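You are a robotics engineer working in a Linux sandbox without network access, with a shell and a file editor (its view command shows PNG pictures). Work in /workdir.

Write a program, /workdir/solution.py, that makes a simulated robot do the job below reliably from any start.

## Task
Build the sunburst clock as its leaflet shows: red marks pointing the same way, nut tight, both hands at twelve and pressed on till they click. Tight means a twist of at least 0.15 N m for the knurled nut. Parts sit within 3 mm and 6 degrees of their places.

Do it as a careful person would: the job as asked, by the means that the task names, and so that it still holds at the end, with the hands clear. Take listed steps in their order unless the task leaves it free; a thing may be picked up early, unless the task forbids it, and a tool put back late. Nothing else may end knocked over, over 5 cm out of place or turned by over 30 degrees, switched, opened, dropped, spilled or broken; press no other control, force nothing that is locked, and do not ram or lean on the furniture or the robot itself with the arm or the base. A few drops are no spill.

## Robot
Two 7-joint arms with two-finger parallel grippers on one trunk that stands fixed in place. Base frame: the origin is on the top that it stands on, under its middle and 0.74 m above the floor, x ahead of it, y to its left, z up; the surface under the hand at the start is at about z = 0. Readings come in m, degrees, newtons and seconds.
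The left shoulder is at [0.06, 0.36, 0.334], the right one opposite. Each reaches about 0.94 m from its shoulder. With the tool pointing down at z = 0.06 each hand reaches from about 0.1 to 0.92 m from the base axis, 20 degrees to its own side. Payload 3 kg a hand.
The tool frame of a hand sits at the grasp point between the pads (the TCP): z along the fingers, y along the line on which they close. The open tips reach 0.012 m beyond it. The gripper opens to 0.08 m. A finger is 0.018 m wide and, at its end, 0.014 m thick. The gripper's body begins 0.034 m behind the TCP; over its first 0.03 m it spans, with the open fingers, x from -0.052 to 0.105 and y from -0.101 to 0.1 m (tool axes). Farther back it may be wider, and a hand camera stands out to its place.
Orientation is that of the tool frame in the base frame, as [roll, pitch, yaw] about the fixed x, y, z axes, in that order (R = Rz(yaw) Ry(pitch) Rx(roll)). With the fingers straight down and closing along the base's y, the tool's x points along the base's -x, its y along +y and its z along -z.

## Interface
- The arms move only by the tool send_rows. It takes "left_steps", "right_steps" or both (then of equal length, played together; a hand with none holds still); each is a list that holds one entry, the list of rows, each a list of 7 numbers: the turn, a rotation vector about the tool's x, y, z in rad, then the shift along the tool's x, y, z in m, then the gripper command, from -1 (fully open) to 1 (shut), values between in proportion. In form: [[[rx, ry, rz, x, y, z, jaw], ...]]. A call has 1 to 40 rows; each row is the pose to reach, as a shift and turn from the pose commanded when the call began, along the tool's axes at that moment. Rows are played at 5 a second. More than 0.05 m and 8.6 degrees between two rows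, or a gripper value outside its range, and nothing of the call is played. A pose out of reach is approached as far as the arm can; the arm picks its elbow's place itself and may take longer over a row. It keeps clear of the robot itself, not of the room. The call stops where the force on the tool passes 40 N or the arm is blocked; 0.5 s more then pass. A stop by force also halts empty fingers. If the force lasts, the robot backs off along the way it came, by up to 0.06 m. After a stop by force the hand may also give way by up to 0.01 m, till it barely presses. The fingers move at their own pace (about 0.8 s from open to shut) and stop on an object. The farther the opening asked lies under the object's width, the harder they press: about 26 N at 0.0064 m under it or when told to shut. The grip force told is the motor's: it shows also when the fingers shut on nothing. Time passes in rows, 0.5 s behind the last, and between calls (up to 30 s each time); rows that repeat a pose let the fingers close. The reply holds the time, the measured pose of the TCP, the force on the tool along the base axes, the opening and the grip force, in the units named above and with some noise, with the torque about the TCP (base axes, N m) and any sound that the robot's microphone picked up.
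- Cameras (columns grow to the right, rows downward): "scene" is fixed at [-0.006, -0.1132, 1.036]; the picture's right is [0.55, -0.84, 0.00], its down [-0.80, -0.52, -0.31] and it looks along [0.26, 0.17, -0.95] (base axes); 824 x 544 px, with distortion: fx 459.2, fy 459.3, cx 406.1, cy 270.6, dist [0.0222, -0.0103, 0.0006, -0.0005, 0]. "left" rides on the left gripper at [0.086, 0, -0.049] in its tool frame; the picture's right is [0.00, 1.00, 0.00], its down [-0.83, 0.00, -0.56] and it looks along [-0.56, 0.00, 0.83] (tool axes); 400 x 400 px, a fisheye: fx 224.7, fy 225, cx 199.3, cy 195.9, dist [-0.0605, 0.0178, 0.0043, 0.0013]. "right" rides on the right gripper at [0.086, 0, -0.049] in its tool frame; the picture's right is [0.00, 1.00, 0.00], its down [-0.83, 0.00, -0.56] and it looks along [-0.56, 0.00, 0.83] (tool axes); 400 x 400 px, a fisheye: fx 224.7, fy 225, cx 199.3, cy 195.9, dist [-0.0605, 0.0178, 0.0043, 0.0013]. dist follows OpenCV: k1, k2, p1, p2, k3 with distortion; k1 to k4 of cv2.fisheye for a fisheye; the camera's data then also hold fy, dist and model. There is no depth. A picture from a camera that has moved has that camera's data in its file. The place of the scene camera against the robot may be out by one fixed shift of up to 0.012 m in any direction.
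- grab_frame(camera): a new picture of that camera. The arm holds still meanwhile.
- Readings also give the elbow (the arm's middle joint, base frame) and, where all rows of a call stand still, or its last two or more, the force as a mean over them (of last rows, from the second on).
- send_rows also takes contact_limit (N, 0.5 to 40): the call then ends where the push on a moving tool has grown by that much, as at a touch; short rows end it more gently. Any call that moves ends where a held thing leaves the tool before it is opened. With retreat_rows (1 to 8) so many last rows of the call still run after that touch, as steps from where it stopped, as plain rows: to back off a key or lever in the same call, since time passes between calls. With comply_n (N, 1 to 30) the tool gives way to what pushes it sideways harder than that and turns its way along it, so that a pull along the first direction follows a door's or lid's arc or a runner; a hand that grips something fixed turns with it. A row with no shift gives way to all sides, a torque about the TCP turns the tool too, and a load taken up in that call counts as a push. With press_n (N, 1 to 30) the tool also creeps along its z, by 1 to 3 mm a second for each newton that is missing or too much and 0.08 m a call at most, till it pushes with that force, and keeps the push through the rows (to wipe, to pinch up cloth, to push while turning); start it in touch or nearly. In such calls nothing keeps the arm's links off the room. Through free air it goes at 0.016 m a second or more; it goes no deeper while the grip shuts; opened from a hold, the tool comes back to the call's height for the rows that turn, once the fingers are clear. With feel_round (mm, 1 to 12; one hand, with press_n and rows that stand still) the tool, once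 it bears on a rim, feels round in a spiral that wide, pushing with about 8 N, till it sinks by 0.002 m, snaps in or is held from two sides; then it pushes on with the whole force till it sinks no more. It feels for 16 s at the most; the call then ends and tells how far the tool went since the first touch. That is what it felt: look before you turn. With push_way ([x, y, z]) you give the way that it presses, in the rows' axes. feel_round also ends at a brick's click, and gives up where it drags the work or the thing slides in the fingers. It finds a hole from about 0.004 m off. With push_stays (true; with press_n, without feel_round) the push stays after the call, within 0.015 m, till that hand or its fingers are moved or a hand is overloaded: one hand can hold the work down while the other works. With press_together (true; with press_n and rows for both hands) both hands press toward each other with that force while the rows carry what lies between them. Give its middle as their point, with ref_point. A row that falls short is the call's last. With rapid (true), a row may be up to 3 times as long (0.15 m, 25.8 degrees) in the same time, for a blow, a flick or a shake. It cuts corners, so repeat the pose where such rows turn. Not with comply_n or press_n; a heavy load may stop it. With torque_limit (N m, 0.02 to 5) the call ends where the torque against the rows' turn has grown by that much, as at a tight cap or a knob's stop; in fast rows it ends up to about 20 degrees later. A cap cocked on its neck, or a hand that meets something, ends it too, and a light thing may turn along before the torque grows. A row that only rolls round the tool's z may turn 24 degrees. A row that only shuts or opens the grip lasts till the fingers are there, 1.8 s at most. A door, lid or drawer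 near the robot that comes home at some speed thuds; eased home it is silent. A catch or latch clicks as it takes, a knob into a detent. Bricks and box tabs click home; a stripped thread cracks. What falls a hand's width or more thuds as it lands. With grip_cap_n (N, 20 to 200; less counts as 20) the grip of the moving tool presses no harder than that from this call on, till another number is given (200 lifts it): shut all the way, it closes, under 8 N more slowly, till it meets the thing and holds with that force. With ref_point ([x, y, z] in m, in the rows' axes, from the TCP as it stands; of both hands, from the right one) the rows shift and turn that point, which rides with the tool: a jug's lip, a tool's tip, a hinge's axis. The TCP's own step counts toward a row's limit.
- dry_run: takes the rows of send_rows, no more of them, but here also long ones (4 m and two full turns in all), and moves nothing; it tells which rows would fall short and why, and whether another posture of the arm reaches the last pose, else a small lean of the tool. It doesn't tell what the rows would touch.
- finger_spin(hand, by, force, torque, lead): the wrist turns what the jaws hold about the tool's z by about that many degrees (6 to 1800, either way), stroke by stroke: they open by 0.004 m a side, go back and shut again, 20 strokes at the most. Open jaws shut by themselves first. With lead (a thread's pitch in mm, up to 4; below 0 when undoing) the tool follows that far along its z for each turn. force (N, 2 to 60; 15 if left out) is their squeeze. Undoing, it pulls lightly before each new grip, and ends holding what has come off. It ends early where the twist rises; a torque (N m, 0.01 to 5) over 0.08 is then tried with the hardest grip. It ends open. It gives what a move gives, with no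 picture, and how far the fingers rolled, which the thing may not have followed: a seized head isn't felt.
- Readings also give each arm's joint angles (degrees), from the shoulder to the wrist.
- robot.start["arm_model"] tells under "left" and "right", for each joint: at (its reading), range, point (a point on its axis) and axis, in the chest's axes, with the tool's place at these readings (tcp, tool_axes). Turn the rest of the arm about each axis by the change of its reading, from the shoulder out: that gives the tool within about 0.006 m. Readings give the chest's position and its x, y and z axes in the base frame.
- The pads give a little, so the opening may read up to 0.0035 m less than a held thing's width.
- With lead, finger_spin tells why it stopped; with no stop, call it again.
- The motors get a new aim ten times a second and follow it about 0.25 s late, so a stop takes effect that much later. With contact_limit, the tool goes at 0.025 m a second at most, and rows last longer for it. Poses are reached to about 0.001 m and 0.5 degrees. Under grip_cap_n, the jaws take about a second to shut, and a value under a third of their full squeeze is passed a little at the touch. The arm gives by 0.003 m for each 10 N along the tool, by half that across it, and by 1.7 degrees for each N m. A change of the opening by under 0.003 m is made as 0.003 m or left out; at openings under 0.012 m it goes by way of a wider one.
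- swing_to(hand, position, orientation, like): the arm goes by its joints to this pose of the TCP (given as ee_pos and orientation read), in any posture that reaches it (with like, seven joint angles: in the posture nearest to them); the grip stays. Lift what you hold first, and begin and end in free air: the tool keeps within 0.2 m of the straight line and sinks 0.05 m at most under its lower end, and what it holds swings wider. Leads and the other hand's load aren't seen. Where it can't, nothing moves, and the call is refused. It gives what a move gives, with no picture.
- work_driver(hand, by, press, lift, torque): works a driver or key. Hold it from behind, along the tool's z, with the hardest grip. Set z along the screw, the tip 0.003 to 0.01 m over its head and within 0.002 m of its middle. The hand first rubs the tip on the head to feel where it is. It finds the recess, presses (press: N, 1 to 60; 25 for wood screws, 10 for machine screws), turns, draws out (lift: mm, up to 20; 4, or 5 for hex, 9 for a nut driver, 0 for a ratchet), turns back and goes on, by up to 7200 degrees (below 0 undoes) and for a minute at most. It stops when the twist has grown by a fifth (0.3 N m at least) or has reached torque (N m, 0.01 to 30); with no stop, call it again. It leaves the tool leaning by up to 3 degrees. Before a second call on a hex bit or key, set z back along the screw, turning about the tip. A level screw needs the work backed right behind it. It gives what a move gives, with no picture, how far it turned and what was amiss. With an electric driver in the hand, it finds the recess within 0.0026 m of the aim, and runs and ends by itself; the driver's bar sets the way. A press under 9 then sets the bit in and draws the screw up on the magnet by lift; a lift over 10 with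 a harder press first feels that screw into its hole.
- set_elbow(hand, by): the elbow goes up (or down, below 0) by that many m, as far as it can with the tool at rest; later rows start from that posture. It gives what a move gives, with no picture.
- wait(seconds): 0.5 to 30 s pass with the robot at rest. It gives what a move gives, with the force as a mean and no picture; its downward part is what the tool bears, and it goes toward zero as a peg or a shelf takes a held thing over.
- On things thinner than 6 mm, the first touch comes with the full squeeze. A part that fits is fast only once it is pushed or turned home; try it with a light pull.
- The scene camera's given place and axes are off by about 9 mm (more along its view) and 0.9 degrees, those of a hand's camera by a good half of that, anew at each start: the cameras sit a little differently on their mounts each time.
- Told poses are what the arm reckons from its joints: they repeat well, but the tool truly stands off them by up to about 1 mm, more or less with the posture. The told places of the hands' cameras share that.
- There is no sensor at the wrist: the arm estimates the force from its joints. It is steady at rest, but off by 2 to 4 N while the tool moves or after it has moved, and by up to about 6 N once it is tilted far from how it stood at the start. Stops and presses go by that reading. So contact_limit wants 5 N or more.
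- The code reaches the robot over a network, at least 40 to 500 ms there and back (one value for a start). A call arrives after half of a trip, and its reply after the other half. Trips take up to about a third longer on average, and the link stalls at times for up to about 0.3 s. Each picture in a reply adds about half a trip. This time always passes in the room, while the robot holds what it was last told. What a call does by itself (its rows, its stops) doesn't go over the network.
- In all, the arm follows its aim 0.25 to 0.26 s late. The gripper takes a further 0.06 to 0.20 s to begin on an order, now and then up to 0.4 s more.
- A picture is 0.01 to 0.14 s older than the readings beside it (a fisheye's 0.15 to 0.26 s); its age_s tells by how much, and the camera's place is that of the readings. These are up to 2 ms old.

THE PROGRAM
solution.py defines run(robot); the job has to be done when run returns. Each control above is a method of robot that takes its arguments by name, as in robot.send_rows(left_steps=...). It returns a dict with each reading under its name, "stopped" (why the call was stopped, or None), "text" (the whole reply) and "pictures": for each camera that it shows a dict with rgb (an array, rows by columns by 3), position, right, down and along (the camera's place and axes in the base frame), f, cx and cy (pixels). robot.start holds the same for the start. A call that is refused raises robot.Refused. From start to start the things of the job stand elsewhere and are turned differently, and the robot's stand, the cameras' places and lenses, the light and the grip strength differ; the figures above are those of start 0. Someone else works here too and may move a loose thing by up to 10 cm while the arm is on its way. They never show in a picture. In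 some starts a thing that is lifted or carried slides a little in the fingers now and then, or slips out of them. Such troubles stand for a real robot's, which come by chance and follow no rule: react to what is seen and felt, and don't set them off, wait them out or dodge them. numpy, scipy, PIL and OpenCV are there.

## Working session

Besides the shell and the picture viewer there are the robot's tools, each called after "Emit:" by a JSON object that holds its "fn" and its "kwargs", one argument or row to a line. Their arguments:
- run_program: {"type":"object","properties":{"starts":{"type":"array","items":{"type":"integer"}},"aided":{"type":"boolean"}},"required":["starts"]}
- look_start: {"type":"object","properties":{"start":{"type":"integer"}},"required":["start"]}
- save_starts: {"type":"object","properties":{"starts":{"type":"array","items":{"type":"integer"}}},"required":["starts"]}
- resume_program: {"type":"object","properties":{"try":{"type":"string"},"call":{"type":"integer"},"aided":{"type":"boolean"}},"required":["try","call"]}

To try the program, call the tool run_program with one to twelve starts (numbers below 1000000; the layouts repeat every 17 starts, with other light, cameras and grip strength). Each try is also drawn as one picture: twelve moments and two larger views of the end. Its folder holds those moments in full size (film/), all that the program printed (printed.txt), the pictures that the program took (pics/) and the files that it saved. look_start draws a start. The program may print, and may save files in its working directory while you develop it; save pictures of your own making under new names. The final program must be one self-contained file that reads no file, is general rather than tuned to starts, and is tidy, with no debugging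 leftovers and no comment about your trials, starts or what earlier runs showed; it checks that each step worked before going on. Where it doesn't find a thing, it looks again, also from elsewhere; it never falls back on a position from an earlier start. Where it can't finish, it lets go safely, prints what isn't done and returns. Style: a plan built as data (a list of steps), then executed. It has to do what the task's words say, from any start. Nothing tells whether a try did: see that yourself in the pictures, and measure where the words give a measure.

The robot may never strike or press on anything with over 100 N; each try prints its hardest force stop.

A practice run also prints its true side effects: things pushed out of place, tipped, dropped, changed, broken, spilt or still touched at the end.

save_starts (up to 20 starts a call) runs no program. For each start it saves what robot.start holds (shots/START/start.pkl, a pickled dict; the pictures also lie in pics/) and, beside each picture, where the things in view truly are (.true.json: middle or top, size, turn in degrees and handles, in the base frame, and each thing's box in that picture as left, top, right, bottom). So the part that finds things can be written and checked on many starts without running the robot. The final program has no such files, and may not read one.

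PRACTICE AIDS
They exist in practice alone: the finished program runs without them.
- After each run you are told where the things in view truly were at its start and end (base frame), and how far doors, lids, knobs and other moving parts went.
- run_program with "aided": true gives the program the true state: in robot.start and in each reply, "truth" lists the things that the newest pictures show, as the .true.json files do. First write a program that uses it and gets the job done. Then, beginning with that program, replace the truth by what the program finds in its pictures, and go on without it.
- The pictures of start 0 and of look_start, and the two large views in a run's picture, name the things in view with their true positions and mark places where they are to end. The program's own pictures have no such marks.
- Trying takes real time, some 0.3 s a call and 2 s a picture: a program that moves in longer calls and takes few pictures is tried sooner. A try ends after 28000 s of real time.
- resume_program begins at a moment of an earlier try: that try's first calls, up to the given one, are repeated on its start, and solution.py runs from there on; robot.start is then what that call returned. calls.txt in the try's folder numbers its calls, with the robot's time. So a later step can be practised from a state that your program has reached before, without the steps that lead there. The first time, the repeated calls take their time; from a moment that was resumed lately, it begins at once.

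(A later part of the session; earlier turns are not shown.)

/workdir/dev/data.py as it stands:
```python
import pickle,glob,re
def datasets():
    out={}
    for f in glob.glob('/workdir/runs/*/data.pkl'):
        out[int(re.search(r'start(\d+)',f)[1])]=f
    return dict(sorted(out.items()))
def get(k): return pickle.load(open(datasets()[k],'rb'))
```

```bash
cd /workdir; cat src/f_bench.py src/g_job.py; cat dev/spy.py
```

```text
# ---------------------------------------------------------------- what lies where

TABLE_MIDDLE, TABLE_EXTENT = (0.28, -0.08), (0.38, 0.68)
# Camera places (x, y to the arm's own side, z) and tilts from which the table is seen.
LOOKOUTS = [((0.32, 0.10, 0.40), 10), ((0.17, 0.15, 0.37), 20), ((0.32, 0.42, 0.40), 20)]
# Distance, yaw and tilt of the views of the back that calibrate a camera, with spares.
CALIBRATION_VIEWS = [(0.24, -20, 30), (0.17, -20, 0), (0.16, 70, 15), (0.15, 150, 0),
                     (0.2, 30, 20), (0.19, 110, 10), (0.2, -70, 10), (0.22, 0, 0), (0.22, 90, 0)]
KIT = [(DIAL, 1), (NUT, 1), (MINUTE_HAND, 1), (HOUR_HAND, 1), (BROWN_RAY, 3), (TEAL_RAY, 3)]
RAYS, HANDS = (BROWN_RAY, TEAL_RAY), (HOUR_HAND, MINUTE_HAND)
REST_HEIGHT = 0.01


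def apart(a, b):
    return norm(a[:2, 3] - b[:2, 3])


def red_share(thing):
    """How much of the red mark's outline was found."""
    found = np.concatenate([m.found[thing.shape.edges.tone[m.pieces] == "red"] for m in thing.matches])
    return found.sum() / max(len(found), 4)


class Bench:
    """The arms, and what their cameras have found out about the table."""

    def __init__(self, robot):
        self.room = Room()
        self.arms = {side: Arm(robot, side, self.room) for side in SIDES}
        self.back = None
        self.mounted = []
        self.loose = []

    def other(self, arm):
        return self.arms[SIDES[1 - SIDES.index(arm.side)]]

    def set_back(self, where):
        self.back = self.room.clock = where

    def clock(self, back):
        """The parts that are on the back, where they are when it lies at this pose."""
        return [Thing(part.shape, back @ part.pose) for part in self.mounted]

    def covers(self, view, back):
        held = [Thing(view.held.shape, view.tool @ view.held.pose)] if view.held else []
        return self.clock(back) + held

    def fit_back(self, views, guess, spread, reach):
        return fit(BACK, views, guess, spread, reach, self.covers)

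    def seek_back(self, view):
        """The back, wherever it lies in this picture, or None."""
        if self.back is None:
            guesses = search(BACK, [view], TABLE_MIDDLE, TABLE_EXTENT, 0.0, 0.004, 3)
        else:
            way = heading(self.back)
            guesses = search(BACK, [view], self.back[:2, 3], 0.13, 0.0, 0.003, 3, (way - 28, way + 28))
        spread = leeway(4, 1.5, 0.3, 2) if view.mount.calibrated else leeway(8, 8, 1, 3)
        backs = [self.fit_back([view], guess, spread, 8) for guess in guesses]
        backs = [back for back in backs if back.quality > 0.5 and (self.back is not None or red_share(back) > 0.6)]
        return max(backs, key=lambda back: back.quality, default=None)

    def lookouts(self, arm, places=LOOKOUTS):
        """Takes a picture from each of these places that the arm gets to."""
        self.other(arm).park()
        for (x, y, z), tilt in places:
            try:
                arm.swing_to(camera_at((x, y if arm.side == "left" else -y, z), 0, tilt))
            except Setback:
                continue
            yield arm.look()

    def find_back_and_leaflet(self):
        for arm in self.arms.values():
            for view in self.lookouts(arm):
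                if self.room.leaflet is None:
                    guesses = search(LEAFLET, [view], (0.52, -0.1), (0.2, 0.36), 0.0, 0.004, 1, (-25, 25))
                    leaflets = [fit(LEAFLET, [view], guess, leeway(10, 6, 1, 3), 8) for guess in guesses]
                    if leaflets and leaflets[0].quality > 0.75:
                        self.room.leaflet = level(leaflets[0].pose, 0.0)
                back = self.seek_back(view)
                if back:
                    self.set_back(level(back.pose, 0.0))
                if self.back is not None and self.room.leaflet is not None:
                    return
        if self.back is None:
            raise Setback("the clock back was not found")

    def calibrate(self, arm):
        """Learns how the arm's camera sits, from views of the back."""
        self.other(arm).park()
        views, backs = [], []
        for distance, yaw, tilt in CALIBRATION_VIEWS * 2:
            try:
                arm.swing_to(camera_on(carry(self.back, (0, 0, 0.018)), distance,
                                       -yaw if arm.side == "left" else yaw, tilt))
            except Setback:
                continue
            view = arm.look()
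            back = self.seek_back(view)
            if back is None:
                continue
            if apart(back.pose, self.back) > 0.03:
                views, backs = [], []
            self.set_back(level(back.pose, 0.0))
            views, backs = views[-3:] + [view], backs[-3:] + [back]
            if len(views) == 4:
                error, where, worst = calibrate(views, backs)
                if worst < 0.7:
                    arm.mount.error, arm.mount.calibrated = error, True
                    backs = [self.fit_back([view], where, leeway(1, 1, 0.3, 0.3), 2) for view in views]
                    arm.mount.error, where, _ = calibrate(views, backs)
                    return self.set_back(where)
        raise Setback(f"the {arm.side} camera could not be calibrated")

    def vacant(self, places):
        """Where a part could lie that is not yet known."""
        points = np.dstack([places, 0 * places[..., 0]])
        vacant = norm(places - self.back[:2, 3], axis=2) > 0.11
        for x, y, radius in ((0.05, 0.36, 0.08), (0.05, -0.36, 0.08), (-0.01, 0, 0.06)):
            vacant &= norm(places - (x, y), axis=2) > radius
        if self.room.leaflet is not None:
            x, y, _ = np.moveaxis(carry(inv(self.room.leaflet), points), -1, 0)
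            vacant &= (x < 0) | (abs(y) > LEAFLET_WIDTH / 2)
        for thing in self.loose:
            outline = carry(thing.pose, thing.shape.corners)[:, :2].astype(np.float32)
            for corner in np.linspace(outline, outline.mean(0), 6).reshape(-1, 2):
                vacant &= norm(places - corner, axis=2) > 0.012
        return vacant

    def seek(self, shape, views, count, centre=TABLE_MIDDLE, extent=TABLE_EXTENT, z=0.0):
        """Notes so many more parts of a shape, as far as the views show them."""
        guesses = search(shape, views, centre, extent, z, 0.003 if shape is DIAL else 0.002, 4 * count + 2,
                         vacant=self.vacant)
        things = [fit(shape, views, guess, leeway(3, 0.5, 0.3, 6), 3) for guess in guesses]
        found = []
        for thing in sorted(things, key=lambda thing: -thing.quality):
            if thing.quality > 0.5 and len(found) < count and self.vacant(thing.pose[None, None, :2, 3]).all():
                found.append(Thing(shape, level(thing.pose, z), thing.quality))
                self.loose.append(found[-1])
        return found

    def survey(self):
        for arm in self.arms.values():
            arm.rise(max(0.36 - arm.tool[2, 3], 0.01), 0.04)
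        self.find_back_and_leaflet()
        views = []
        for arm in self.arms.values():
            self.calibrate(arm)
            views += self.lookouts(arm)
        self.loose = []
        for shape, count in KIT:
            self.seek(shape, views, count, z=REST_HEIGHT if shape in RAYS else 0.0)
        rays = [thing.pose for thing in self.loose if thing.shape in RAYS]
        if rays:
            self.room.clutter = level(np.median(rays, 0), 0.0) @ shift(0.095)


# ---------------------------------------------------------------- taking hold

HOVER = 0.06
TIP_CLEARANCE = 1.6 * MM

# The tool's pose in the part's frame, the part's width there, and how much is against that grip.
Grip = namedtuple("Grip", "tool width drawback")
Choice = namedtuple("Choice", "cost arm grip posture parked")


def grip_at(x, y, floor, yaw, tilt, width, drawback):
    """A grip with the fingers' lowest corner just above the floor and their pads over x, y."""
    sine, cosine = np.sin(np.radians(tilt)), np.cos(np.radians(tilt))
    height = floor + TIP_CLEARANCE + TIP * cosine + 0.009 * abs(sine)
    tool = shift(x, y, height) @ turn("z", yaw) @ shift(0.002 * sine) @ downward(0, tilt)
    return Grip(tool, width, drawback + (1.5 + abs(tilt) / 10 if tilt else 0))


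def grips(shape):
    tilts, yaws = (0, -10, 15, 30), range(-180, 180, 15)
    if shape in RAYS:
        found = [grip_at(x, 0, 0, yaw, tilt, 0.027 + 0.2 * min(x + 0.009, 0), yaw / 200 - x * 60)
                 for x, yaw, tilt in product((0, -0.025, -0.043), (0, 180), tilts)]
    elif shape is DIAL:
        found = [grip_at(*spun((0.055, 0), angle), 0.003, angle + side, tilt, 0.004, 0)
                 for angle, side, tilt in product(yaws, (90, -90), tilts)]
    elif shape is NUT:
        found = [grip_at(0, 0, 0, yaw, tilt, 0.026, 0) for yaw, tilt in product(yaws, tilts)]
    else:
        found = [grip_at(0, 0, 0, yaw, tilt, 0.012, 1.5 * np.sin(np.radians(yaw)) ** 2 + (180 - abs(yaw)) / 200)
                 for yaw, tilt in product(yaws, tilts)]
    return sorted(found, key=lambda grip: grip.drawback)


def opening_for(shape, grip):
    return grip.width + (0.0055 if shape in RAYS else 0.011)


def finger_points(gap):
    """Points on the ends of the open fingers, in the tool's frame."""
    across = np.linspace(gap / 2, gap / 2 + 0.015, 5)
    return np.array(list(product(np.linspace(-0.01, 0.01, 6), np.r_[across, -across], [TIP])))


def lifted(tool, by=HOVER):
    return shift(z=by) @ tool


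class Job(Bench):
    def fingers_fit(self, thing, tool, gap):
        points = carry(tool, finger_points(gap))
        for other in [*self.loose, Thing(BACK, self.back), *self.clock(self.back)]:
            local = carry(inv(other.pose), points)
            tops = other.shape.top_at(local)
            if other is not thing and ((tops > 0) & (local[:, 2] < tops + 0.5 * MM)).any():
                return False
        return True

    def place_posture(self, arm, goal, near, load=np.zeros((0, 5))):
        return self.room.best_posture(arm.side, [goal, lifted(goal, 0.055)], near, load)

    def choose(self, things, place):
        """The best part, arm and grip for picking it up and setting it at its place on the back."""
        best, chosen = Choice(np.inf, None, None, None, None), None
        standing = dict(self.room.postures)
        for parked, arm in product(range(len(PARKED)), self.arms.values()):
            self.room.postures.update(standing)
            self.room.postures[self.other(arm).side] = PARKED[parked]
            for thing, grip in product(things, grips(things[0].shape)):
                cost = grip.drawback + 2 * parked + 0.5 * (arm.posture[0] < -35)
                tool = thing.pose @ grip.tool
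                if cost + 1 > best.cost or not self.fingers_fit(thing, tool, opening_for(thing.shape, grip)):
                    continue
                strain, posture = self.room.best_posture(arm.side, [tool, lifted(tool)], arm.posture)
                if cost + strain < best.cost:
                    goal = self.back @ place @ grip.tool
                    cost += strain + self.place_posture(arm, goal, posture)[0]
                    if cost < best.cost:
                        best, chosen = Choice(cost, arm, grip, posture, PARKED[parked]), thing
        self.room.postures.update(standing)
        return chosen, best

    def pick(self, shape, place):
        thing, choice = self.choose([thing for thing in self.loose if thing.shape is shape], place)
        arm, grip = choice.arm, choice.grip
        print("choice", arm.side, round(choice.cost, 1), round(grip.drawback, 1), choice.posture.round())
        self.other(arm).park(choice.parked)
        arm.jaw = opening_for(shape, grip)
        arm.rows([np.eye(4)])
        arm.swing(choice.posture)
        high = arm.look()
        seen = fit(shape, [high], thing.pose, leeway(3, 0.6, 0.3, 3), 6)
        arm.move(lifted(level(seen.pose, seen.pose[2, 3]) @ grip.tool, 0.016))
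        low = arm.look()
        seen = fit(shape, [high, low], seen.pose, leeway(1, 1, 0.3, 1), 3)
        where = level(seen.pose, seen.pose[2, 3])
        arm.glide(where @ grip.tool, 0.003, contact_limit=7)
        arm.set_jaw(0.0)
        self.loose.remove(thing)
        view = arm.look()
        seen = fit(shape, [view], where, leeway(1, 0.1, 0.3, 2), 4)
        arm.held = Thing(shape, inv(view.tool) @ seen.pose)
        arm.rise(HOVER, 0.015)
        return arm

    def see_both(self, arm, spread, reach):
        view = arm.look()
        held = fit(arm.held.shape, [view], arm.held.pose, leeway(1, 0.3, 1, 2), 4, carrier=lambda v: v.tool)
        arm.held = view.held = held
        back = self.fit_back([view], self.back, spread, reach)
        self.set_back(back.pose)
        return view

    def put(self, arm, place, entry):
        def goal(above):
            return self.back @ lifted(place, above) @ inv(arm.held.pose)

        _, posture = self.place_posture(arm, goal(0), arm.posture)
        arm.swing(posture)
        self.see_both(arm, leeway(3, 1.5, 0.3, 2), 6)
        arm.move(goal(entry + 0.003), 0.015)
        self.see_both(arm, leeway(1, 0.5, 0.2, 0.5), 3)
        arm.move(goal(entry + 0.001))
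        arm.glide(goal(-0.002), 0.001, contact_limit=6)
        self.see_both(arm, leeway(1, 0.5, 0.2, 0.5), 3)
        print("seat", untwist(inv(self.back @ place) @ arm.tool @ arm.held.pose) * [1e3, 1e3, 1e3, 57, 57, 57])

    def release(self, arm, place):
        shape = arm.held.shape
        arm.set_jaw(arm.gap + 0.012)
        arm.held = None
        arm.rise(0.055, 0.015)
        view = arm.look()
        self.mounted.append(Thing(shape, place))
        self.set_back(self.fit_back([view], self.back, leeway(1, 0.5, 0.2, 0.5), 3).pose)
        seen = fit(shape, [view], self.back @ place, leeway(2, 1, 1, 2), 4)
        print("placed", round(seen.quality, 2), untwist(inv(self.back @ place) @ seen.pose) * [1e3, 1e3, 1e3, 57, 57, 57])


def ray_place(hour):
    return turn("z", -30 * hour) @ shift(0.088, 0, 0.018)
"""dev instrumentation: logs fits and replies, keeps pictures with truth"""
import sys,time,pickle; sys.path[:0]=['/workdir','/workdir/dev']
import clock as C, numpy as np
np.set_printoptions(precision=2,suppress=True,linewidth=200)
SC=np.array([1e3]*3+[57.3]*3)
class Spy:
    def __init__(s,robot,verbose=True):
        s._r=robot; s.start=robot.start; s.Refused=robot.Refused; s.n=0; s.verbose=verbose; s.truth=robot.start.get('truth'); s.fits=[]; s.npic=0
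    def __getattr__(s,name):
        f=getattr(s._r,name)
        def call(**kw):
            s.n+=1
            try: r=f(**kw)
            except s.Refused as e: print(f' #{s.n} {name} REFUSED {e}'); raise
            if name=='grab_frame': s.truth=r.get('truth'); s.npic+=1
            else:
                side=kw.get('hand') or ('left' if 'left_steps' in kw else 'right')
                opt={k:v for k,v in kw.items() if k not in('hand','left_steps','right_steps','position','orientation','like')}
                snd=[l for l in r['text'].split('\n') if 'sound' in l.lower() or 'heard' in l.lower()]
                if opt or r['stopped'] or snd: print(f" #{s.n} {name} {opt} z={r[side+'_ee_pos'][2]*1e3:.1f} F={r[side+'_force']} gap={r[side+'_finger_gap']} stop={r['stopped']} {snd}")
            return r
        return call
def install(robot):
    spy=Spy(robot); fit0=C.fit; V0=C.View.__init__
    def init(self,picture,*a,**k):
        V0(self,picture,*a,**k); self.pic=picture; self.n=spy.n; self.truth=spy.truth
    C.View.__init__=init
    def fit(shape,views,guess,spread,reach=4.,covers=lambda v,w:(),carrier=None):
        t=fit0(shape,views,guess,spread,reach,covers,carrier or (lambda v:np.eye(4)))
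        if len(views)<=2 and views[0].mount.calibrated and spy.verbose:
            print(f"   fit#{views[-1].n} {shape.name}{' held' if carrier else ''} q={t.quality:.2f} n={sum(len(m.found) for m in t.matches)} d={C.untwist(C.inv(guess)@t.pose)*SC}")
            spy.fits.append(dict(shape=shape.name,held=carrier is not None,guess=guess,pose=t.pose,q=t.quality,spread=spread,reach=reach,views=[v.n for v in views],covers=[[(c.shape.name,c.pose) for c in covers(v,t.pose)] for v in views]))
            for v in views: spy.views[v.n]=dict(pic=v.pic,gap=v.gap,error=v.mount.error,truth=v.truth)
        return t
    C.fit=fit; spy.views={}
    spy.save=lambda: pickle.dump(dict(fits=spy.fits,views=spy.views),open('fits.pkl','wb'))
    return spy
def restore(job,path):
    s=pickle.load(open(path,'rb')); SH={x.name:x for x in(C.BACK,C.DIAL,C.NUT,C.BROWN_RAY,C.TEAL_RAY,C.HOUR_HAND,C.MINUTE_HAND)}
    job.set_back(s['back']); job.loose=[C.Thing(SH[n],p) for n,p in s['loose']]; job.mounted=[C.Thing(SH[n],p) for n,p in s['mounted']]
    job.room.leaflet=s['leaflet']; job.room.clutter=s['clutter']
    for k,a in job.arms.items(): a.mount.error,a.offsets,a.jaw=s['err'][k]; a.mount.calibrated=True; a.read(a.reply)
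def store(job,spy,path='state.pkl'):
    pickle.dump(dict(back=job.back,loose=[(t.shape.name,t.pose) for t in job.loose],mounted=[(t.shape.name,t.pose) for t in job.mounted],leaflet=job.room.leaflet,clutter=job.room.clutter,err={s:(a.mount.error,a.offsets,a.jaw) for s,a in job.arms.items()},n=spy.n),open(path,'wb'))
```

```bash
cd /workdir; cat runs/008_start8/printed.txt | cut -c1-330 | head -80; ls runs/008_start8 runs/008_start8/film; tail -30 runs/008_start8/calls.txt | cut -c1-200
```

```text
choice left 2.3 0 [ 56.  27.  19. 126. -18.  29.  44.]
   fit#8 nut q=1.00 n=37 d=[ 0.53 -0.31 -0.43  0.01 -0.01  0.  ]
   fit#11 nut q=0.91 n=74 d=[-0.53  0.53  1.42 -0.04 -0.04 -0.  ]
 #12 send_rows {'contact_limit': 7} z=14.7 F=[1.3, -0.8, 0.1] gap=0.0367 stop=None []
   fit#15 nut q=0.94 n=33 d=[ 0.24  0.06  0.03 -0.16 -0.14 -0.  ]
   fit#19 nut held q=0.94 n=33 d=[ 0.05 -0.15 -0.03 -0.47 -0.46 -0.  ]
   fit#19 clock back q=0.90 n=239 d=[-0.39 -1.3  -0.15 -0.07 -0.08 -0.17]
   fit#22 nut held q=1.00 n=33 d=[ 0.07  0.03  0.    0.06 -0.04 -0.  ]
   fit#22 clock back q=0.88 n=222 d=[-0.07 -0.02 -0.11 -0.   -0.04 -0.01]
 #24 send_rows {'contact_limit': 6} z=51.4 F=[1.1, 0.4, 1.5] gap=0.0245 stop=stopped in row 24 (left hand): the force on the tool changed by as much as was asked; the commanded pose now lies on the row's line, as far along as the tool got []
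   fit#26 nut held q=0.85 n=33 d=[-0.13  0.04 -0.01 -0.59 -0.22  0.  ]
   fit#26 clock back q=0.86 n=183 d=[ 0.09  0.97  0.32 -0.04  0.02 -0.05]
seat [ 0.14 -0.58  7.81 -0.25 -0.31  0.11]
   truth [([0.348, 0.008, 0.041], 163.0, 0, [0.036, 0.045]), ([0.383, -0.433, 0.005], 177.0, 0, [0.0, 0.009])]
 #27 finger_spin {'by': 360, 'lead': 1.0, 'torque': 0.2} z=50.3 F=[1.8, -1.0, 0.2] gap=0.0389 stop=None []
t: 420.5
left_ee_pos: [0.3475, 0.0095, 0.0503]
left_orientation: [-179.9, 1.0, -46.2]
left_force: [1.8, -1.0, 0.2]
left_mean force: [1.67, -1.03, 0.3]
left_ft_torque: [0.15, 0.14, -0.01]
left_finger_gap: 0.0389
left_grip_force: 0.0
left_joint angles: [-2.8, 30.3, 45.7, 140.5, -51.3, 27.8, -139.3]
left_elbow: [0.2719, 0.3112, 0.5778]
right_ee_pos: [0.3313, -0.6822, 0.4283]
right_orientation: [-180.0, -0.1, 80.0]
right_force: [-0.8, -1.3, 1.1]
right_mean force: [-0.82, -1.3, 1.07]
right_ft_torque: [0.06, 0.01, 0.19]
right_finger_gap: 0.0166
right_grip_force: 0.0
right_joint angles: [-48.9, -25.0, -0.9, 130.1, -0.3, 75.0, 50.4]
right_elbow: [0.0201, -0.3159, 0.6551]
chest position: [0.0001, 0.0001, 0.334]
chest axes: [[1.0, 0.0, 0.0], [0.0, 1.0, 0.0], [0.0, 0.0, 1.0]]
fingers rolled: 360.0
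strokes: 3
   truth [([0.347, 0.009, 0.04], 163.0, 0, [0.035, 0.044]), ([0.383, -0.433, 0.005], 177.0, 0, [0.0, 0.009])]
   truth [([0.357, 0.008, 0.028], -96.0, 0, [0.0, 0.056])]
 #30 finger_spin {'by': 360, 'lead': 1.0, 'torque': 0.2} z=49.3 F=[0.6, -1.4, 0.4] gap=0.0389 stop=None []
t: 450.1
left_ee_pos: [0.3474, 0.0105, 0.0493]
left_orientation: [-180.0, 1.1, -46.2]
left_force: [0.6, -1.4, 0.4]
left_mean force: [0.57, -1.22, 0.0]
left_ft_torque: [0.17, -0.06, 0.03]
left_finger_gap: 0.0389
left_grip_force: 0.0
left_joint angles: [-4.0, 31.0, 46.6, 140.5, -52.4, 28.5, -138.7]
left_elbow: [0.275, 0.3148, 0.5758]
right_ee_pos: [0.3313, -0.6822, 0.4284]
right_orientation: [-180.0, -0.1, 80.0]
right_force: [-0.9, -1.3, 1.1]
right_mean force: [-0.87, -1.26, 1.08]
right_ft_torque: [0.05, 0.0, 0.2]
right_finger_gap: 0.0166
right_grip_force: 0.0
right_joint angles: [-48.9, -25.0, -0.9, 130.1, -0.3, 75.0, 50.4]
right_elbow: [0.0201, -0.3159, 0.6551]
chest position: [0.0001, 0.0001, 0.334]
chest axes: [[1.0, 0.0, 0.0], [0.0, 1.0, 0.0], [0.0, 0.0, 1.0]]
fingers rolled: 360.0
strokes: 3
   truth [([0.347, 0.011, 0.039], 164.0, 0, [0.034, 0.043]), ([0.383, -0.433, 0.005], 177.0, 0, [0.0, 0.009])]
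   truth [([0.357, 0.009, 0.028], -99.0, 0, [0.0, 0.056])]
 #33 finger_spin {'by': 360, 'lead': 1.0, 'torque': 0.2} z=49.4 F=[-0.2, -0.6, 0.0] gap=0.0385 stop=None []
t: 479.5
left_ee_pos: [0.3461, 0.0131, 0.0494]
left_orientation: [-179.5, 0.9, -46.2]
left_force: [-0.2, -0.6, 0.0]
left_mean force: [-0.27, -0.38, 0.11]
left_ft_torque: [0.07, 0.0, 0.03]
left_finger_gap: 0.0385
left_grip_force: 0.0
left_joint angles: [-4.4, 30.8, 46.9, 140.9, -53.6, 28.4, -137.7]
left_elbow: [0.274, 0.3159, 0.576]
right_ee_pos: [0.3313, -0.6822, 0.4284]
right_orientation: [-180.0, -0.1, 80.0]
right_force: [-0.8, -1.2, 1.0]
runs/008_start8:
calls.txt
film
film.png
fits.pkl
pics
printed.txt
solution.py

runs/008_start8/film:
00_0s.png
01_26s.png
02_49s.png
03_102s.png
04_129s.png
05_161s.png
06_200s.png
07_249s.png
08_308s.png
09_381s.png
10_509s.png
11_628s.png
277 392.8 s send_rows
278 393.0 s grab_frame
279 394.1 s send_rows
280 399.7 s send_rows
281 400.6 s send_rows
282 400.8 s grab_frame
283 420.5 s finger_spin
284 421.4 s send_rows
285 421.6 s grab_frame
286 450.1 s finger_spin
287 451.0 s send_rows
288 451.2 s grab_frame
289 479.5 s finger_spin
290 480.4 s send_rows
291 480.6 s grab_frame
292 508.9 s finger_spin
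293 509.8 s send_rows
294 510.1 s grab_frame
295 538.7 s finger_spin
296 539.6 s send_rows
297 539.9 s grab_frame
298 568.1 s finger_spin
299 569.0 s send_rows
300 569.3 s grab_frame
301 597.3 s finger_spin
302 598.2 s send_rows
303 598.4 s grab_frame
304 626.7 s finger_spin
305 627.5 s send_rows
306 627.8 s grab_frame
```

View /workdir/runs/008_start8/film.png

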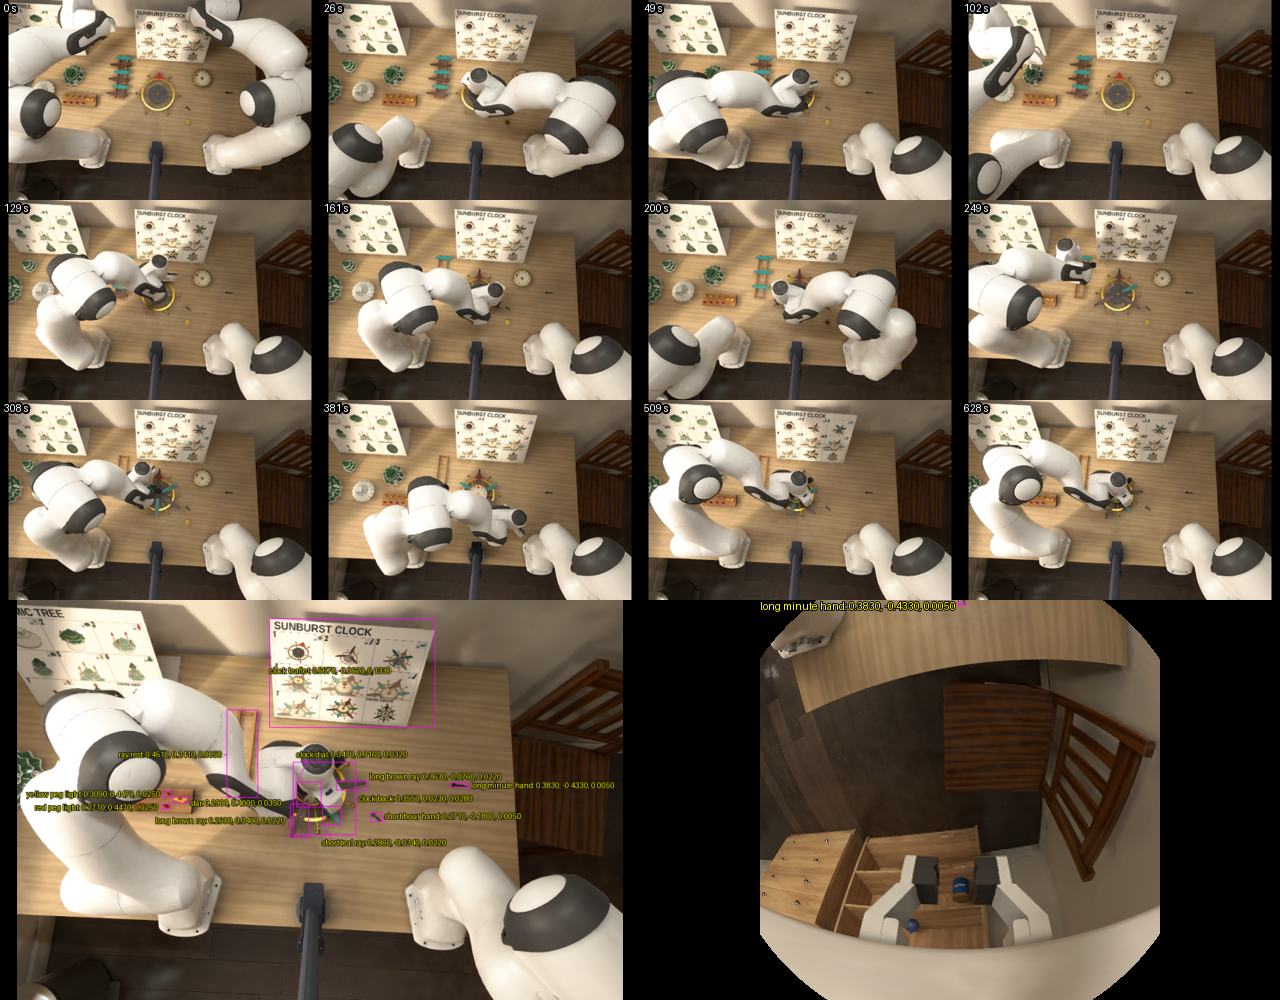

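```bash
cd /workdir; grep -E "truth|finger_spin|left_ee|left_ft|rolled|strokes|stopped|why" runs/008_start8/printed.txt | cut -c1-160 | tail -48; echo; cat runs/009_start8/printed.txt | cut -c1-220 | head -60
```

```text
left_ee_pos: [0.3474, 0.0105, 0.0493]
left_ft_torque: [0.17, -0.06, 0.03]
fingers rolled: 360.0
strokes: 3
   truth [([0.347, 0.011, 0.039], 164.0, 0, [0.034, 0.043]), ([0.383, -0.433, 0.005], 177.0, 0, [0.0, 0.009])]
   truth [([0.357, 0.009, 0.028], -99.0, 0, [0.0, 0.056])]
 #33 finger_spin {'by': 360, 'lead': 1.0, 'torque': 0.2} z=49.4 F=[-0.2, -0.6, 0.0] gap=0.0385 stop=None []
left_ee_pos: [0.3461, 0.0131, 0.0494]
left_ft_torque: [0.07, 0.0, 0.03]
fingers rolled: 360.0
strokes: 3
   truth [([0.347, 0.013, 0.037], 165.0, 0, [0.033, 0.042]), ([0.383, -0.433, 0.005], 177.0, 0, [0.0, 0.009])]
   truth [([0.357, 0.01, 0.028], -102.0, 0, [0.0, 0.056])]
 #36 finger_spin {'by': 360, 'lead': 1.0, 'torque': 0.2} z=48.4 F=[1.1, 0.4, -0.4] gap=0.0385 stop=None []
left_ee_pos: [0.3465, 0.0128, 0.0484]
left_ft_torque: [0.04, 0.07, 0.09]
fingers rolled: 360.0
strokes: 3
   truth [([0.346, 0.013, 0.036], 167.0, 0, [0.032, 0.041]), ([0.383, -0.433, 0.005], 177.0, 0, [0.0, 0.009])]
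   truth [([0.356, 0.011, 0.028], -104.0, 0, [0.0, 0.056])]
 #39 finger_spin {'by': 360, 'lead': 1.0, 'torque': 0.2} z=47.6 F=[1.4, -1.8, 0.8] gap=0.0382 stop=None []
left_ee_pos: [0.3461, 0.0154, 0.0476]
left_ft_torque: [0.13, 0.14, 0.04]
fingers rolled: 360.0
strokes: 3
   truth [([0.347, 0.015, 0.035], 175.0, 0, [0.03, 0.039]), ([0.383, -0.433, 0.005], 177.0, 0, [0.0, 0.009])]
   truth [([0.356, 0.012, 0.028], -108.0, 0, [0.0, 0.056])]
 #42 finger_spin {'by': 360, 'lead': 1.0, 'torque': 0.2} z=47.0 F=[2.0, -1.4, 0.9] gap=0.0382 stop=None []
left_ee_pos: [0.3452, 0.0165, 0.047]
left_ft_torque: [0.11, 0.2, 0.02]
fingers rolled: 360.0
strokes: 3
   truth [([0.346, 0.016, 0.034], 179.0, 0, [0.029, 0.038]), ([0.383, -0.433, 0.005], 177.0, 0, [0.0, 0.009])]
   truth [([0.355, 0.012, 0.028], -113.0, 0, [0.0, 0.056])]
 #45 finger_spin {'by': 360, 'lead': 1.0, 'torque': 0.2} z=46.6 F=[0.7, -2.3, -0.4] gap=0.0382 stop=None []
left_ee_pos: [0.345, 0.017, 0.0466]
left_ft_torque: [0.27, 0.04, 0.03]
fingers rolled: 360.0
strokes: 3
   truth [([0.346, 0.016, 0.033], -179.0, 0, [0.029, 0.038]), ([0.383, -0.433, 0.005], 177.0, 0, [0.0, 0.009])]
   truth [([0.355, 0.022, 0.028], -56.0, 0, [0.0, 0.056])]
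 #48 finger_spin {'by': 360, 'lead': 1.0, 'torque': 0.2} z=47.2 F=[1.0, -1.5, -0.6] gap=0.0382 stop=None []
left_ee_pos: [0.3459, 0.0175, 0.0472]
left_ft_torque: [0.19, -0.04, 0.05]
fingers rolled: 360.0
strokes: 3
   truth [([0.347, 0.016, 0.033], -179.0, 0, [0.029, 0.038]), ([0.383, -0.433, 0.005], 177.0, 0, [0.0, 0.009])]
   truth [([0.355, 0.023, 0.028], -51.0, 0, [0.0, 0.056])]

choice left 2.3 0 [ 56.  27.  19. 126. -18.  29.  44.]
   fit#8 nut q=0.95 n=37 d=[ 0.33 -0.19 -0.26  0.02  0.01 -0.  ]
   fit#11 nut q=0.92 n=74 d=[-0.31  0.28  0.77 -0.05 -0.04 -0.  ]
 #12 send_rows {'contact_limit': 7} z=15.4 F=[1.4, 0.4, 0.3] gap=0.0367 stop=None []
   fit#15 nut q=0.82 n=33 d=[-0.86 -0.8   0.04 -0.15 -0.16  0.  ]
   fit#19 nut held q=0.85 n=33 d=[ 0.01 -0.17  0.1  -0.63 -0.75 -0.  ]
   fit#19 clock back q=0.90 n=241 d=[-0.67 -1.37 -0.21 -0.1  -0.09 -0.18]
   fit#22 nut held q=0.94 n=33 d=[ 0.    0.2   0.09 -0.07 -0.29 -0.  ]
   fit#22 clock back q=0.87 n=224 d=[0.43 0.28 0.01 0.03 0.01 0.  ]
 #24 send_rows {'contact_limit': 6} z=54.4 F=[0.9, -1.3, -0.3] gap=0.0245 stop=stopped in row 23 (left hand): the force on the tool changed by as much as was asked; the commanded pose now lies on the row's line, as far a
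   fit#26 nut held q=0.76 n=33 d=[-0.06 -0.1   0.08 -0.16 -0.53  0.  ]
   fit#26 clock back q=0.86 n=197 d=[-1.29  0.97  0.05 -0.05 -0.01 -0.06]
seat [ 0.93 -1.24 10.25  0.21 -0.38 -0.2 ]
   truth  nut [([0.348, 0.008, 0.044], 162.0, 0, [0.039, 0.048])]
 #27 send_rows {'press_n': 8, 'torque_limit': 0.25} z=51.1 F=[0.5, 1.2, 7.3] gap=0.0245 stop=None []
turn0 t 403.2 d [ -0.15  -0.18   3.04  -0.24   0.   120.  ] tq [0.16, 0.14, -0.05] None []
open t 404.9 d [ -0.08  -0.11   3.14  -0.24   0.01 120.1 ] tq [0.02, 0.14, -0.03] None []
 #31 send_rows {'press_n': 8, 'torque_limit': 0.25} z=48.0 F=[1.3, 1.2, 6.9] gap=0.0245 stop=None []
turn1 t 412.8 d [ -1.02   0.33   6.11  -0.12   0.22 120.2 ] tq [0.14, -0.01, -0.02] None []
open t 414.6 d [ -1.02   0.33   6.11  -0.12   0.22 120.2 ] tq [0.12, 0.05, 0.0] None []
 #35 send_rows {'press_n': 8, 'torque_limit': 0.25} z=44.3 F=[2.3, -1.2, 8.5] gap=0.0245 stop=None []
turn2 t 422.2 d [ -1.29   0.2    9.8    0.09   0.1  120.11] tq [-0.01, 0.02, -0.02] None []
open t 424.0 d [ -1.29   0.2    9.8    0.09   0.1  120.21] tq [0.0, 0.06, 0.0] None []
   truth  nut [([0.341, 0.027, 0.04], -175.0, 0, [0.035, 0.044])]
   truth back [([0.351, 0.032, 0.028], -65.0, 0, [0.0, 0.056])]
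 #41 send_rows {'press_n': 8, 'torque_limit': 0.25} z=41.9 F=[0.2, -0.6, 2.0] gap=0.0 stop=stopped in row 5 (left hand): the torque grew by the amount asked; the commanded pose is now the measured one []
turn3 t 432.8 d [-1.48 -0.81 12.23 -0.07 -0.23 55.98] tq [-0.04, -0.04, -0.01] stopped in row 5 (left hand): the torque grew by the amount asked; the commanded pose is now the measured one ['stopped in row 5 (left hand):
still t 434.0 d [-1.48 -0.81 12.23 -0.07 -0.23 55.98] tq [-0.01, -0.06, -0.02] None []
 #43 send_rows {'press_n': 8} z=41.6 F=[-1.3, 0.8, 7.4] gap=0.0 stop=None []
more t 435.9 d [-1.91 -0.52 12.51 -0.17 -0.17 59.58] tq [0.09, 0.05, 0.16] None []
 #44 send_rows {'press_n': 8} z=41.4 F=[0.2, -1.7, 8.9] gap=0.0 stop=None []
more t 437.8 d [-2.13 -0.59 12.7  -0.4  -0.3  63.28] tq [0.17, 0.1, 0.1] None []
 #45 send_rows {'press_n': 8} z=41.4 F=[2.3, 0.2, 8.0] gap=0.0 stop=None []
more t 439.7 d [-2.55 -0.44 12.69 -0.36 -0.26 67.58] tq [-0.05, 0.13, 0.2] None []
open t 442.0 d [-2.74 -0.65 12.08 -0.45 -0.32 67.58] tq [0.13, 0.13, 0.06] None []
   truth  nut [([0.332, 0.032, 0.04], -177.0, 0, [0.035, 0.044])]
   truth back [([0.341, 0.038, 0.028], -58.0, 0, [0.0, 0.056])]
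```

```bash
cd /workdir; ls runs/008_start8/pics | tail -20; ls runs/009_start8/pics | tail; cat dev/mont.py; cat dev/pv.py
```

```text
315_left.json
315_left.png
319_left.json
319_left.png
323_left.json
323_left.png
327_left.json
327_left.png
331_left.json
331_left.png
335_left.json
335_left.png
339_left.json
339_left.png
343_left.json
343_left.png
347_left.json
347_left.png
350_left.json
350_left.png
313_left.json
313_left.png
316_left.json
316_left.png
320_left.json
320_left.png
335_left.json
335_left.png
346_left.json
346_left.png
import pickle, numpy as np, cv2, json
from PIL import Image
ims=[pickle.load(open(f'shots/{i}/start.pkl','rb'))['pictures']['scene']['rgb'] for i in range(17)]
for k in range(5):
    s=ims[k*4:k*4+4]
    while len(s)<4: s.append(np.zeros_like(ims[0]))
    s=[cv2.resize(x,(824,544)) if x.shape[:2]!=(544,824) else x for x in s]
    Image.fromarray(np.vstack([np.hstack(s[:2]),np.hstack(s[2:])])).save(f'dev/m{k}.png')
for i in range(17):
    d=pickle.load(open(f'shots/{i}/start.pkl','rb'))
    print('==',i,d['pictures']['scene']['rgb'].shape,d['pictures']['scene']['position'],d['pictures']['scene']['along'],d['pictures']['scene']['f'],d['left_ee_pos'],d['left_orientation'],d['right_ee_pos'],d['right_orientation'],d['chest position'],d['arm_model']['left']['point'][0],d['arm_model']['right']['point'][0])
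    T={}
    for c in ['scene','left','right']:
        for t in json.load(open(f'shots/{i}/pics/000_{c}.true.json'))['things']:
            T[(t['name'],tuple(t['centre']))]=t
    for k,t in sorted(T.items()): print('   ',t['name'],t['centre'],t['size'],t['yaw'])
import sys,time; sys.path[:0]=['/workdir','/workdir/dev']
from clock import *
from data import *
from PIL import Image
np.set_printoptions(precision=2,suppress=True,linewidth=200)
def grid(ims,cols,out='/workdir/dev/v.png'):
    ims=list(ims)
    while len(ims)%cols: ims.append(np.zeros_like(ims[0]))
    Image.fromarray(np.vstack([np.hstack(ims[i:i+cols]) for i in range(0,len(ims),cols)])).save(out)
def true_pose(t):
    n=t['name']; c=t['centre']; z=t['foot_top_z'][0]
    if 'ray' in n and 'rest' not in n: return shift(c[0],c[1],z)@turn('z',t['yaw'])@shift(-.006 if 'brown' in n else .008)
    off={'clock back':-.0103,'short hour hand':-.014,'long minute hand':-.0215,'clock leaflet':-.0965}.get(n,0)
    return shift(c[0],c[1],z)@turn('z',t['yaw']+90)@shift(off)
SH={'clock back':BACK,'short hour hand':HOUR_HAND,'long minute hand':MINUTE_HAND,'clock leaflet':LEAFLET,'clock dial':DIAL,'knurled nut':NUT,'long brown ray':BROWN_RAY,'short teal ray':TEAL_RAY}
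def views(d,mounts=None):
    mounts=mounts or {s:Mount() for s in SIDES}; out=[]
    for s in d['shots']:
        v=View(s['pic'],mounts[s['side']],s['gap']); v.tag=s['tag']; v.side=s['side']; v.truth=s['truth']; v.raw=s['pic']['rgb']; out.append(v)
    return out
def tr(v,name,d=None):
    L=[t for t in v.truth if t['name']==name] or ([t for t in d['truth'] if t['name']==name] if d else [])
    return [true_pose(t) for t in L]
def err(A,B):
    return np.r_[(A[:3,3]-B[:3,3])*1e3,wrap(heading(A)-heading(B)),lean(A)]
def overlay(v,m,where,s=2,crop=None,size=None):
    im=cv2.resize(getattr(v,'raw',np.clip(v.image,0,255).astype(np.uint8)),None,fx=s,fy=s,interpolation=cv2.INTER_CUBIC)
    px=v.pixels(carry(where,m.points)); r=((px-m.pixels)*m.normals).sum(1)
    for p,q,f,e in zip(px,m.pixels,m.found,r):
        col=(0,255,0) if f and abs(e)<.8 else (255,0,255) if f else (0,80,255)
        cv2.circle(im,tuple(np.round((p+.5)*s-.5).astype(int)),1,col,-1)
        if f and abs(e)>=.8: cv2.line(im,tuple(np.round((p+.5)*s-.5).astype(int)),tuple(np.round((q+.5)*s-.5).astype(int)),col,1)
    if crop:
        c=((px.max(0)+px.min(0))/2*s).astype(int) if len(px) else np.array([200*s]*2); h=crop*s//2
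        im=np.pad(im,((h,h),(h,h),(0,0)))[c[1]:c[1]+2*h,c[0]:c[0]+2*h].copy()
    return im
import pickle
def cviews(k):
    d=get(k); V=views(d); C=pickle.load(open('/workdir/dev/cals.pkl','rb'))
    for v in V: v.mount.error=C[k,v.side][0]; v.mount.calibrated=True
    return d,V
```

```bash
cd /workdir; ls runs/009_start8/pics | tr '\n' ' '; tail -45 runs/009_start8/calls.txt | tr '\n' ';'; python3 -c "
from PIL import Image
import numpy as np,glob
f=sorted(glob.glob('runs/009_start8/pics/*.png'))[-4:]
g=sorted(glob.glob('runs/008_start8/pics/*.png'))
g=[g[-9],g[-4],g[-3],g[-1]]
print(f,g)
ims=[np.array(Image.open(x).convert('RGB').resize((480,480),Image.LANCZOS)) for x in f+g]
Image.fromarray(np.vstack([np.hstack(ims[:4]),np.hstack(ims[4:])])).save('dev/v.png')"
```

```text
301_left.json 301_left.png 305_left.json 305_left.png 309_left.json 309_left.png 313_left.json 313_left.png 316_left.json 316_left.png 320_left.json 320_left.png 335_left.json 335_left.png 346_left.json 346_left.png 262 377.3 s swing_to;263 378.2 s send_rows;264 378.4 s grab_frame;265 379.7 s send_rows;266 380.6 s send_rows;267 380.8 s grab_frame;268 382.7 s send_rows;269 385.2 s send_rows;270 386.1 s send_rows;271 386.3 s grab_frame;272 387.9 s send_rows;273 389.7 s swing_to;274 390.6 s send_rows;275 390.8 s grab_frame;276 392.1 s send_rows;277 393.0 s send_rows;278 393.2 s grab_frame;279 394.4 s send_rows;280 399.6 s send_rows;281 400.6 s send_rows;282 400.8 s grab_frame;283 403.2 s send_rows;284 404.9 s send_rows;285 408.9 s send_rows;286 410.5 s send_rows;287 412.8 s send_rows;288 414.6 s send_rows;289 418.4 s send_rows;290 419.9 s send_rows;291 422.2 s send_rows;292 424.0 s send_rows;293 427.8 s send_rows;294 428.8 s send_rows;295 428.9 s grab_frame;296 430.7 s send_rows;297 432.8 s send_rows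;298 434.0 s send_rows;299 435.9 s send_rows;300 437.8 s send_rows;301 439.7 s send_rows;302 442.0 s send_rows;303 445.9 s send_rows;304 446.8 s send_rows;305 447.0 s grab_frame;306 448.4 s send_rows;['runs/009_start8/pics/316_left.png', 'runs/009_start8/pics/320_left.png', 'runs/009_start8/pics/335_left.png', 'runs/009_start8/pics/346_left.png'] ['runs/008_start8/pics/319_left.png', 'runs/008_start8/pics/339_left.png', 'runs/008_start8/pics/343_left.png', 'runs/008_start8/pics/350_left.png']
```

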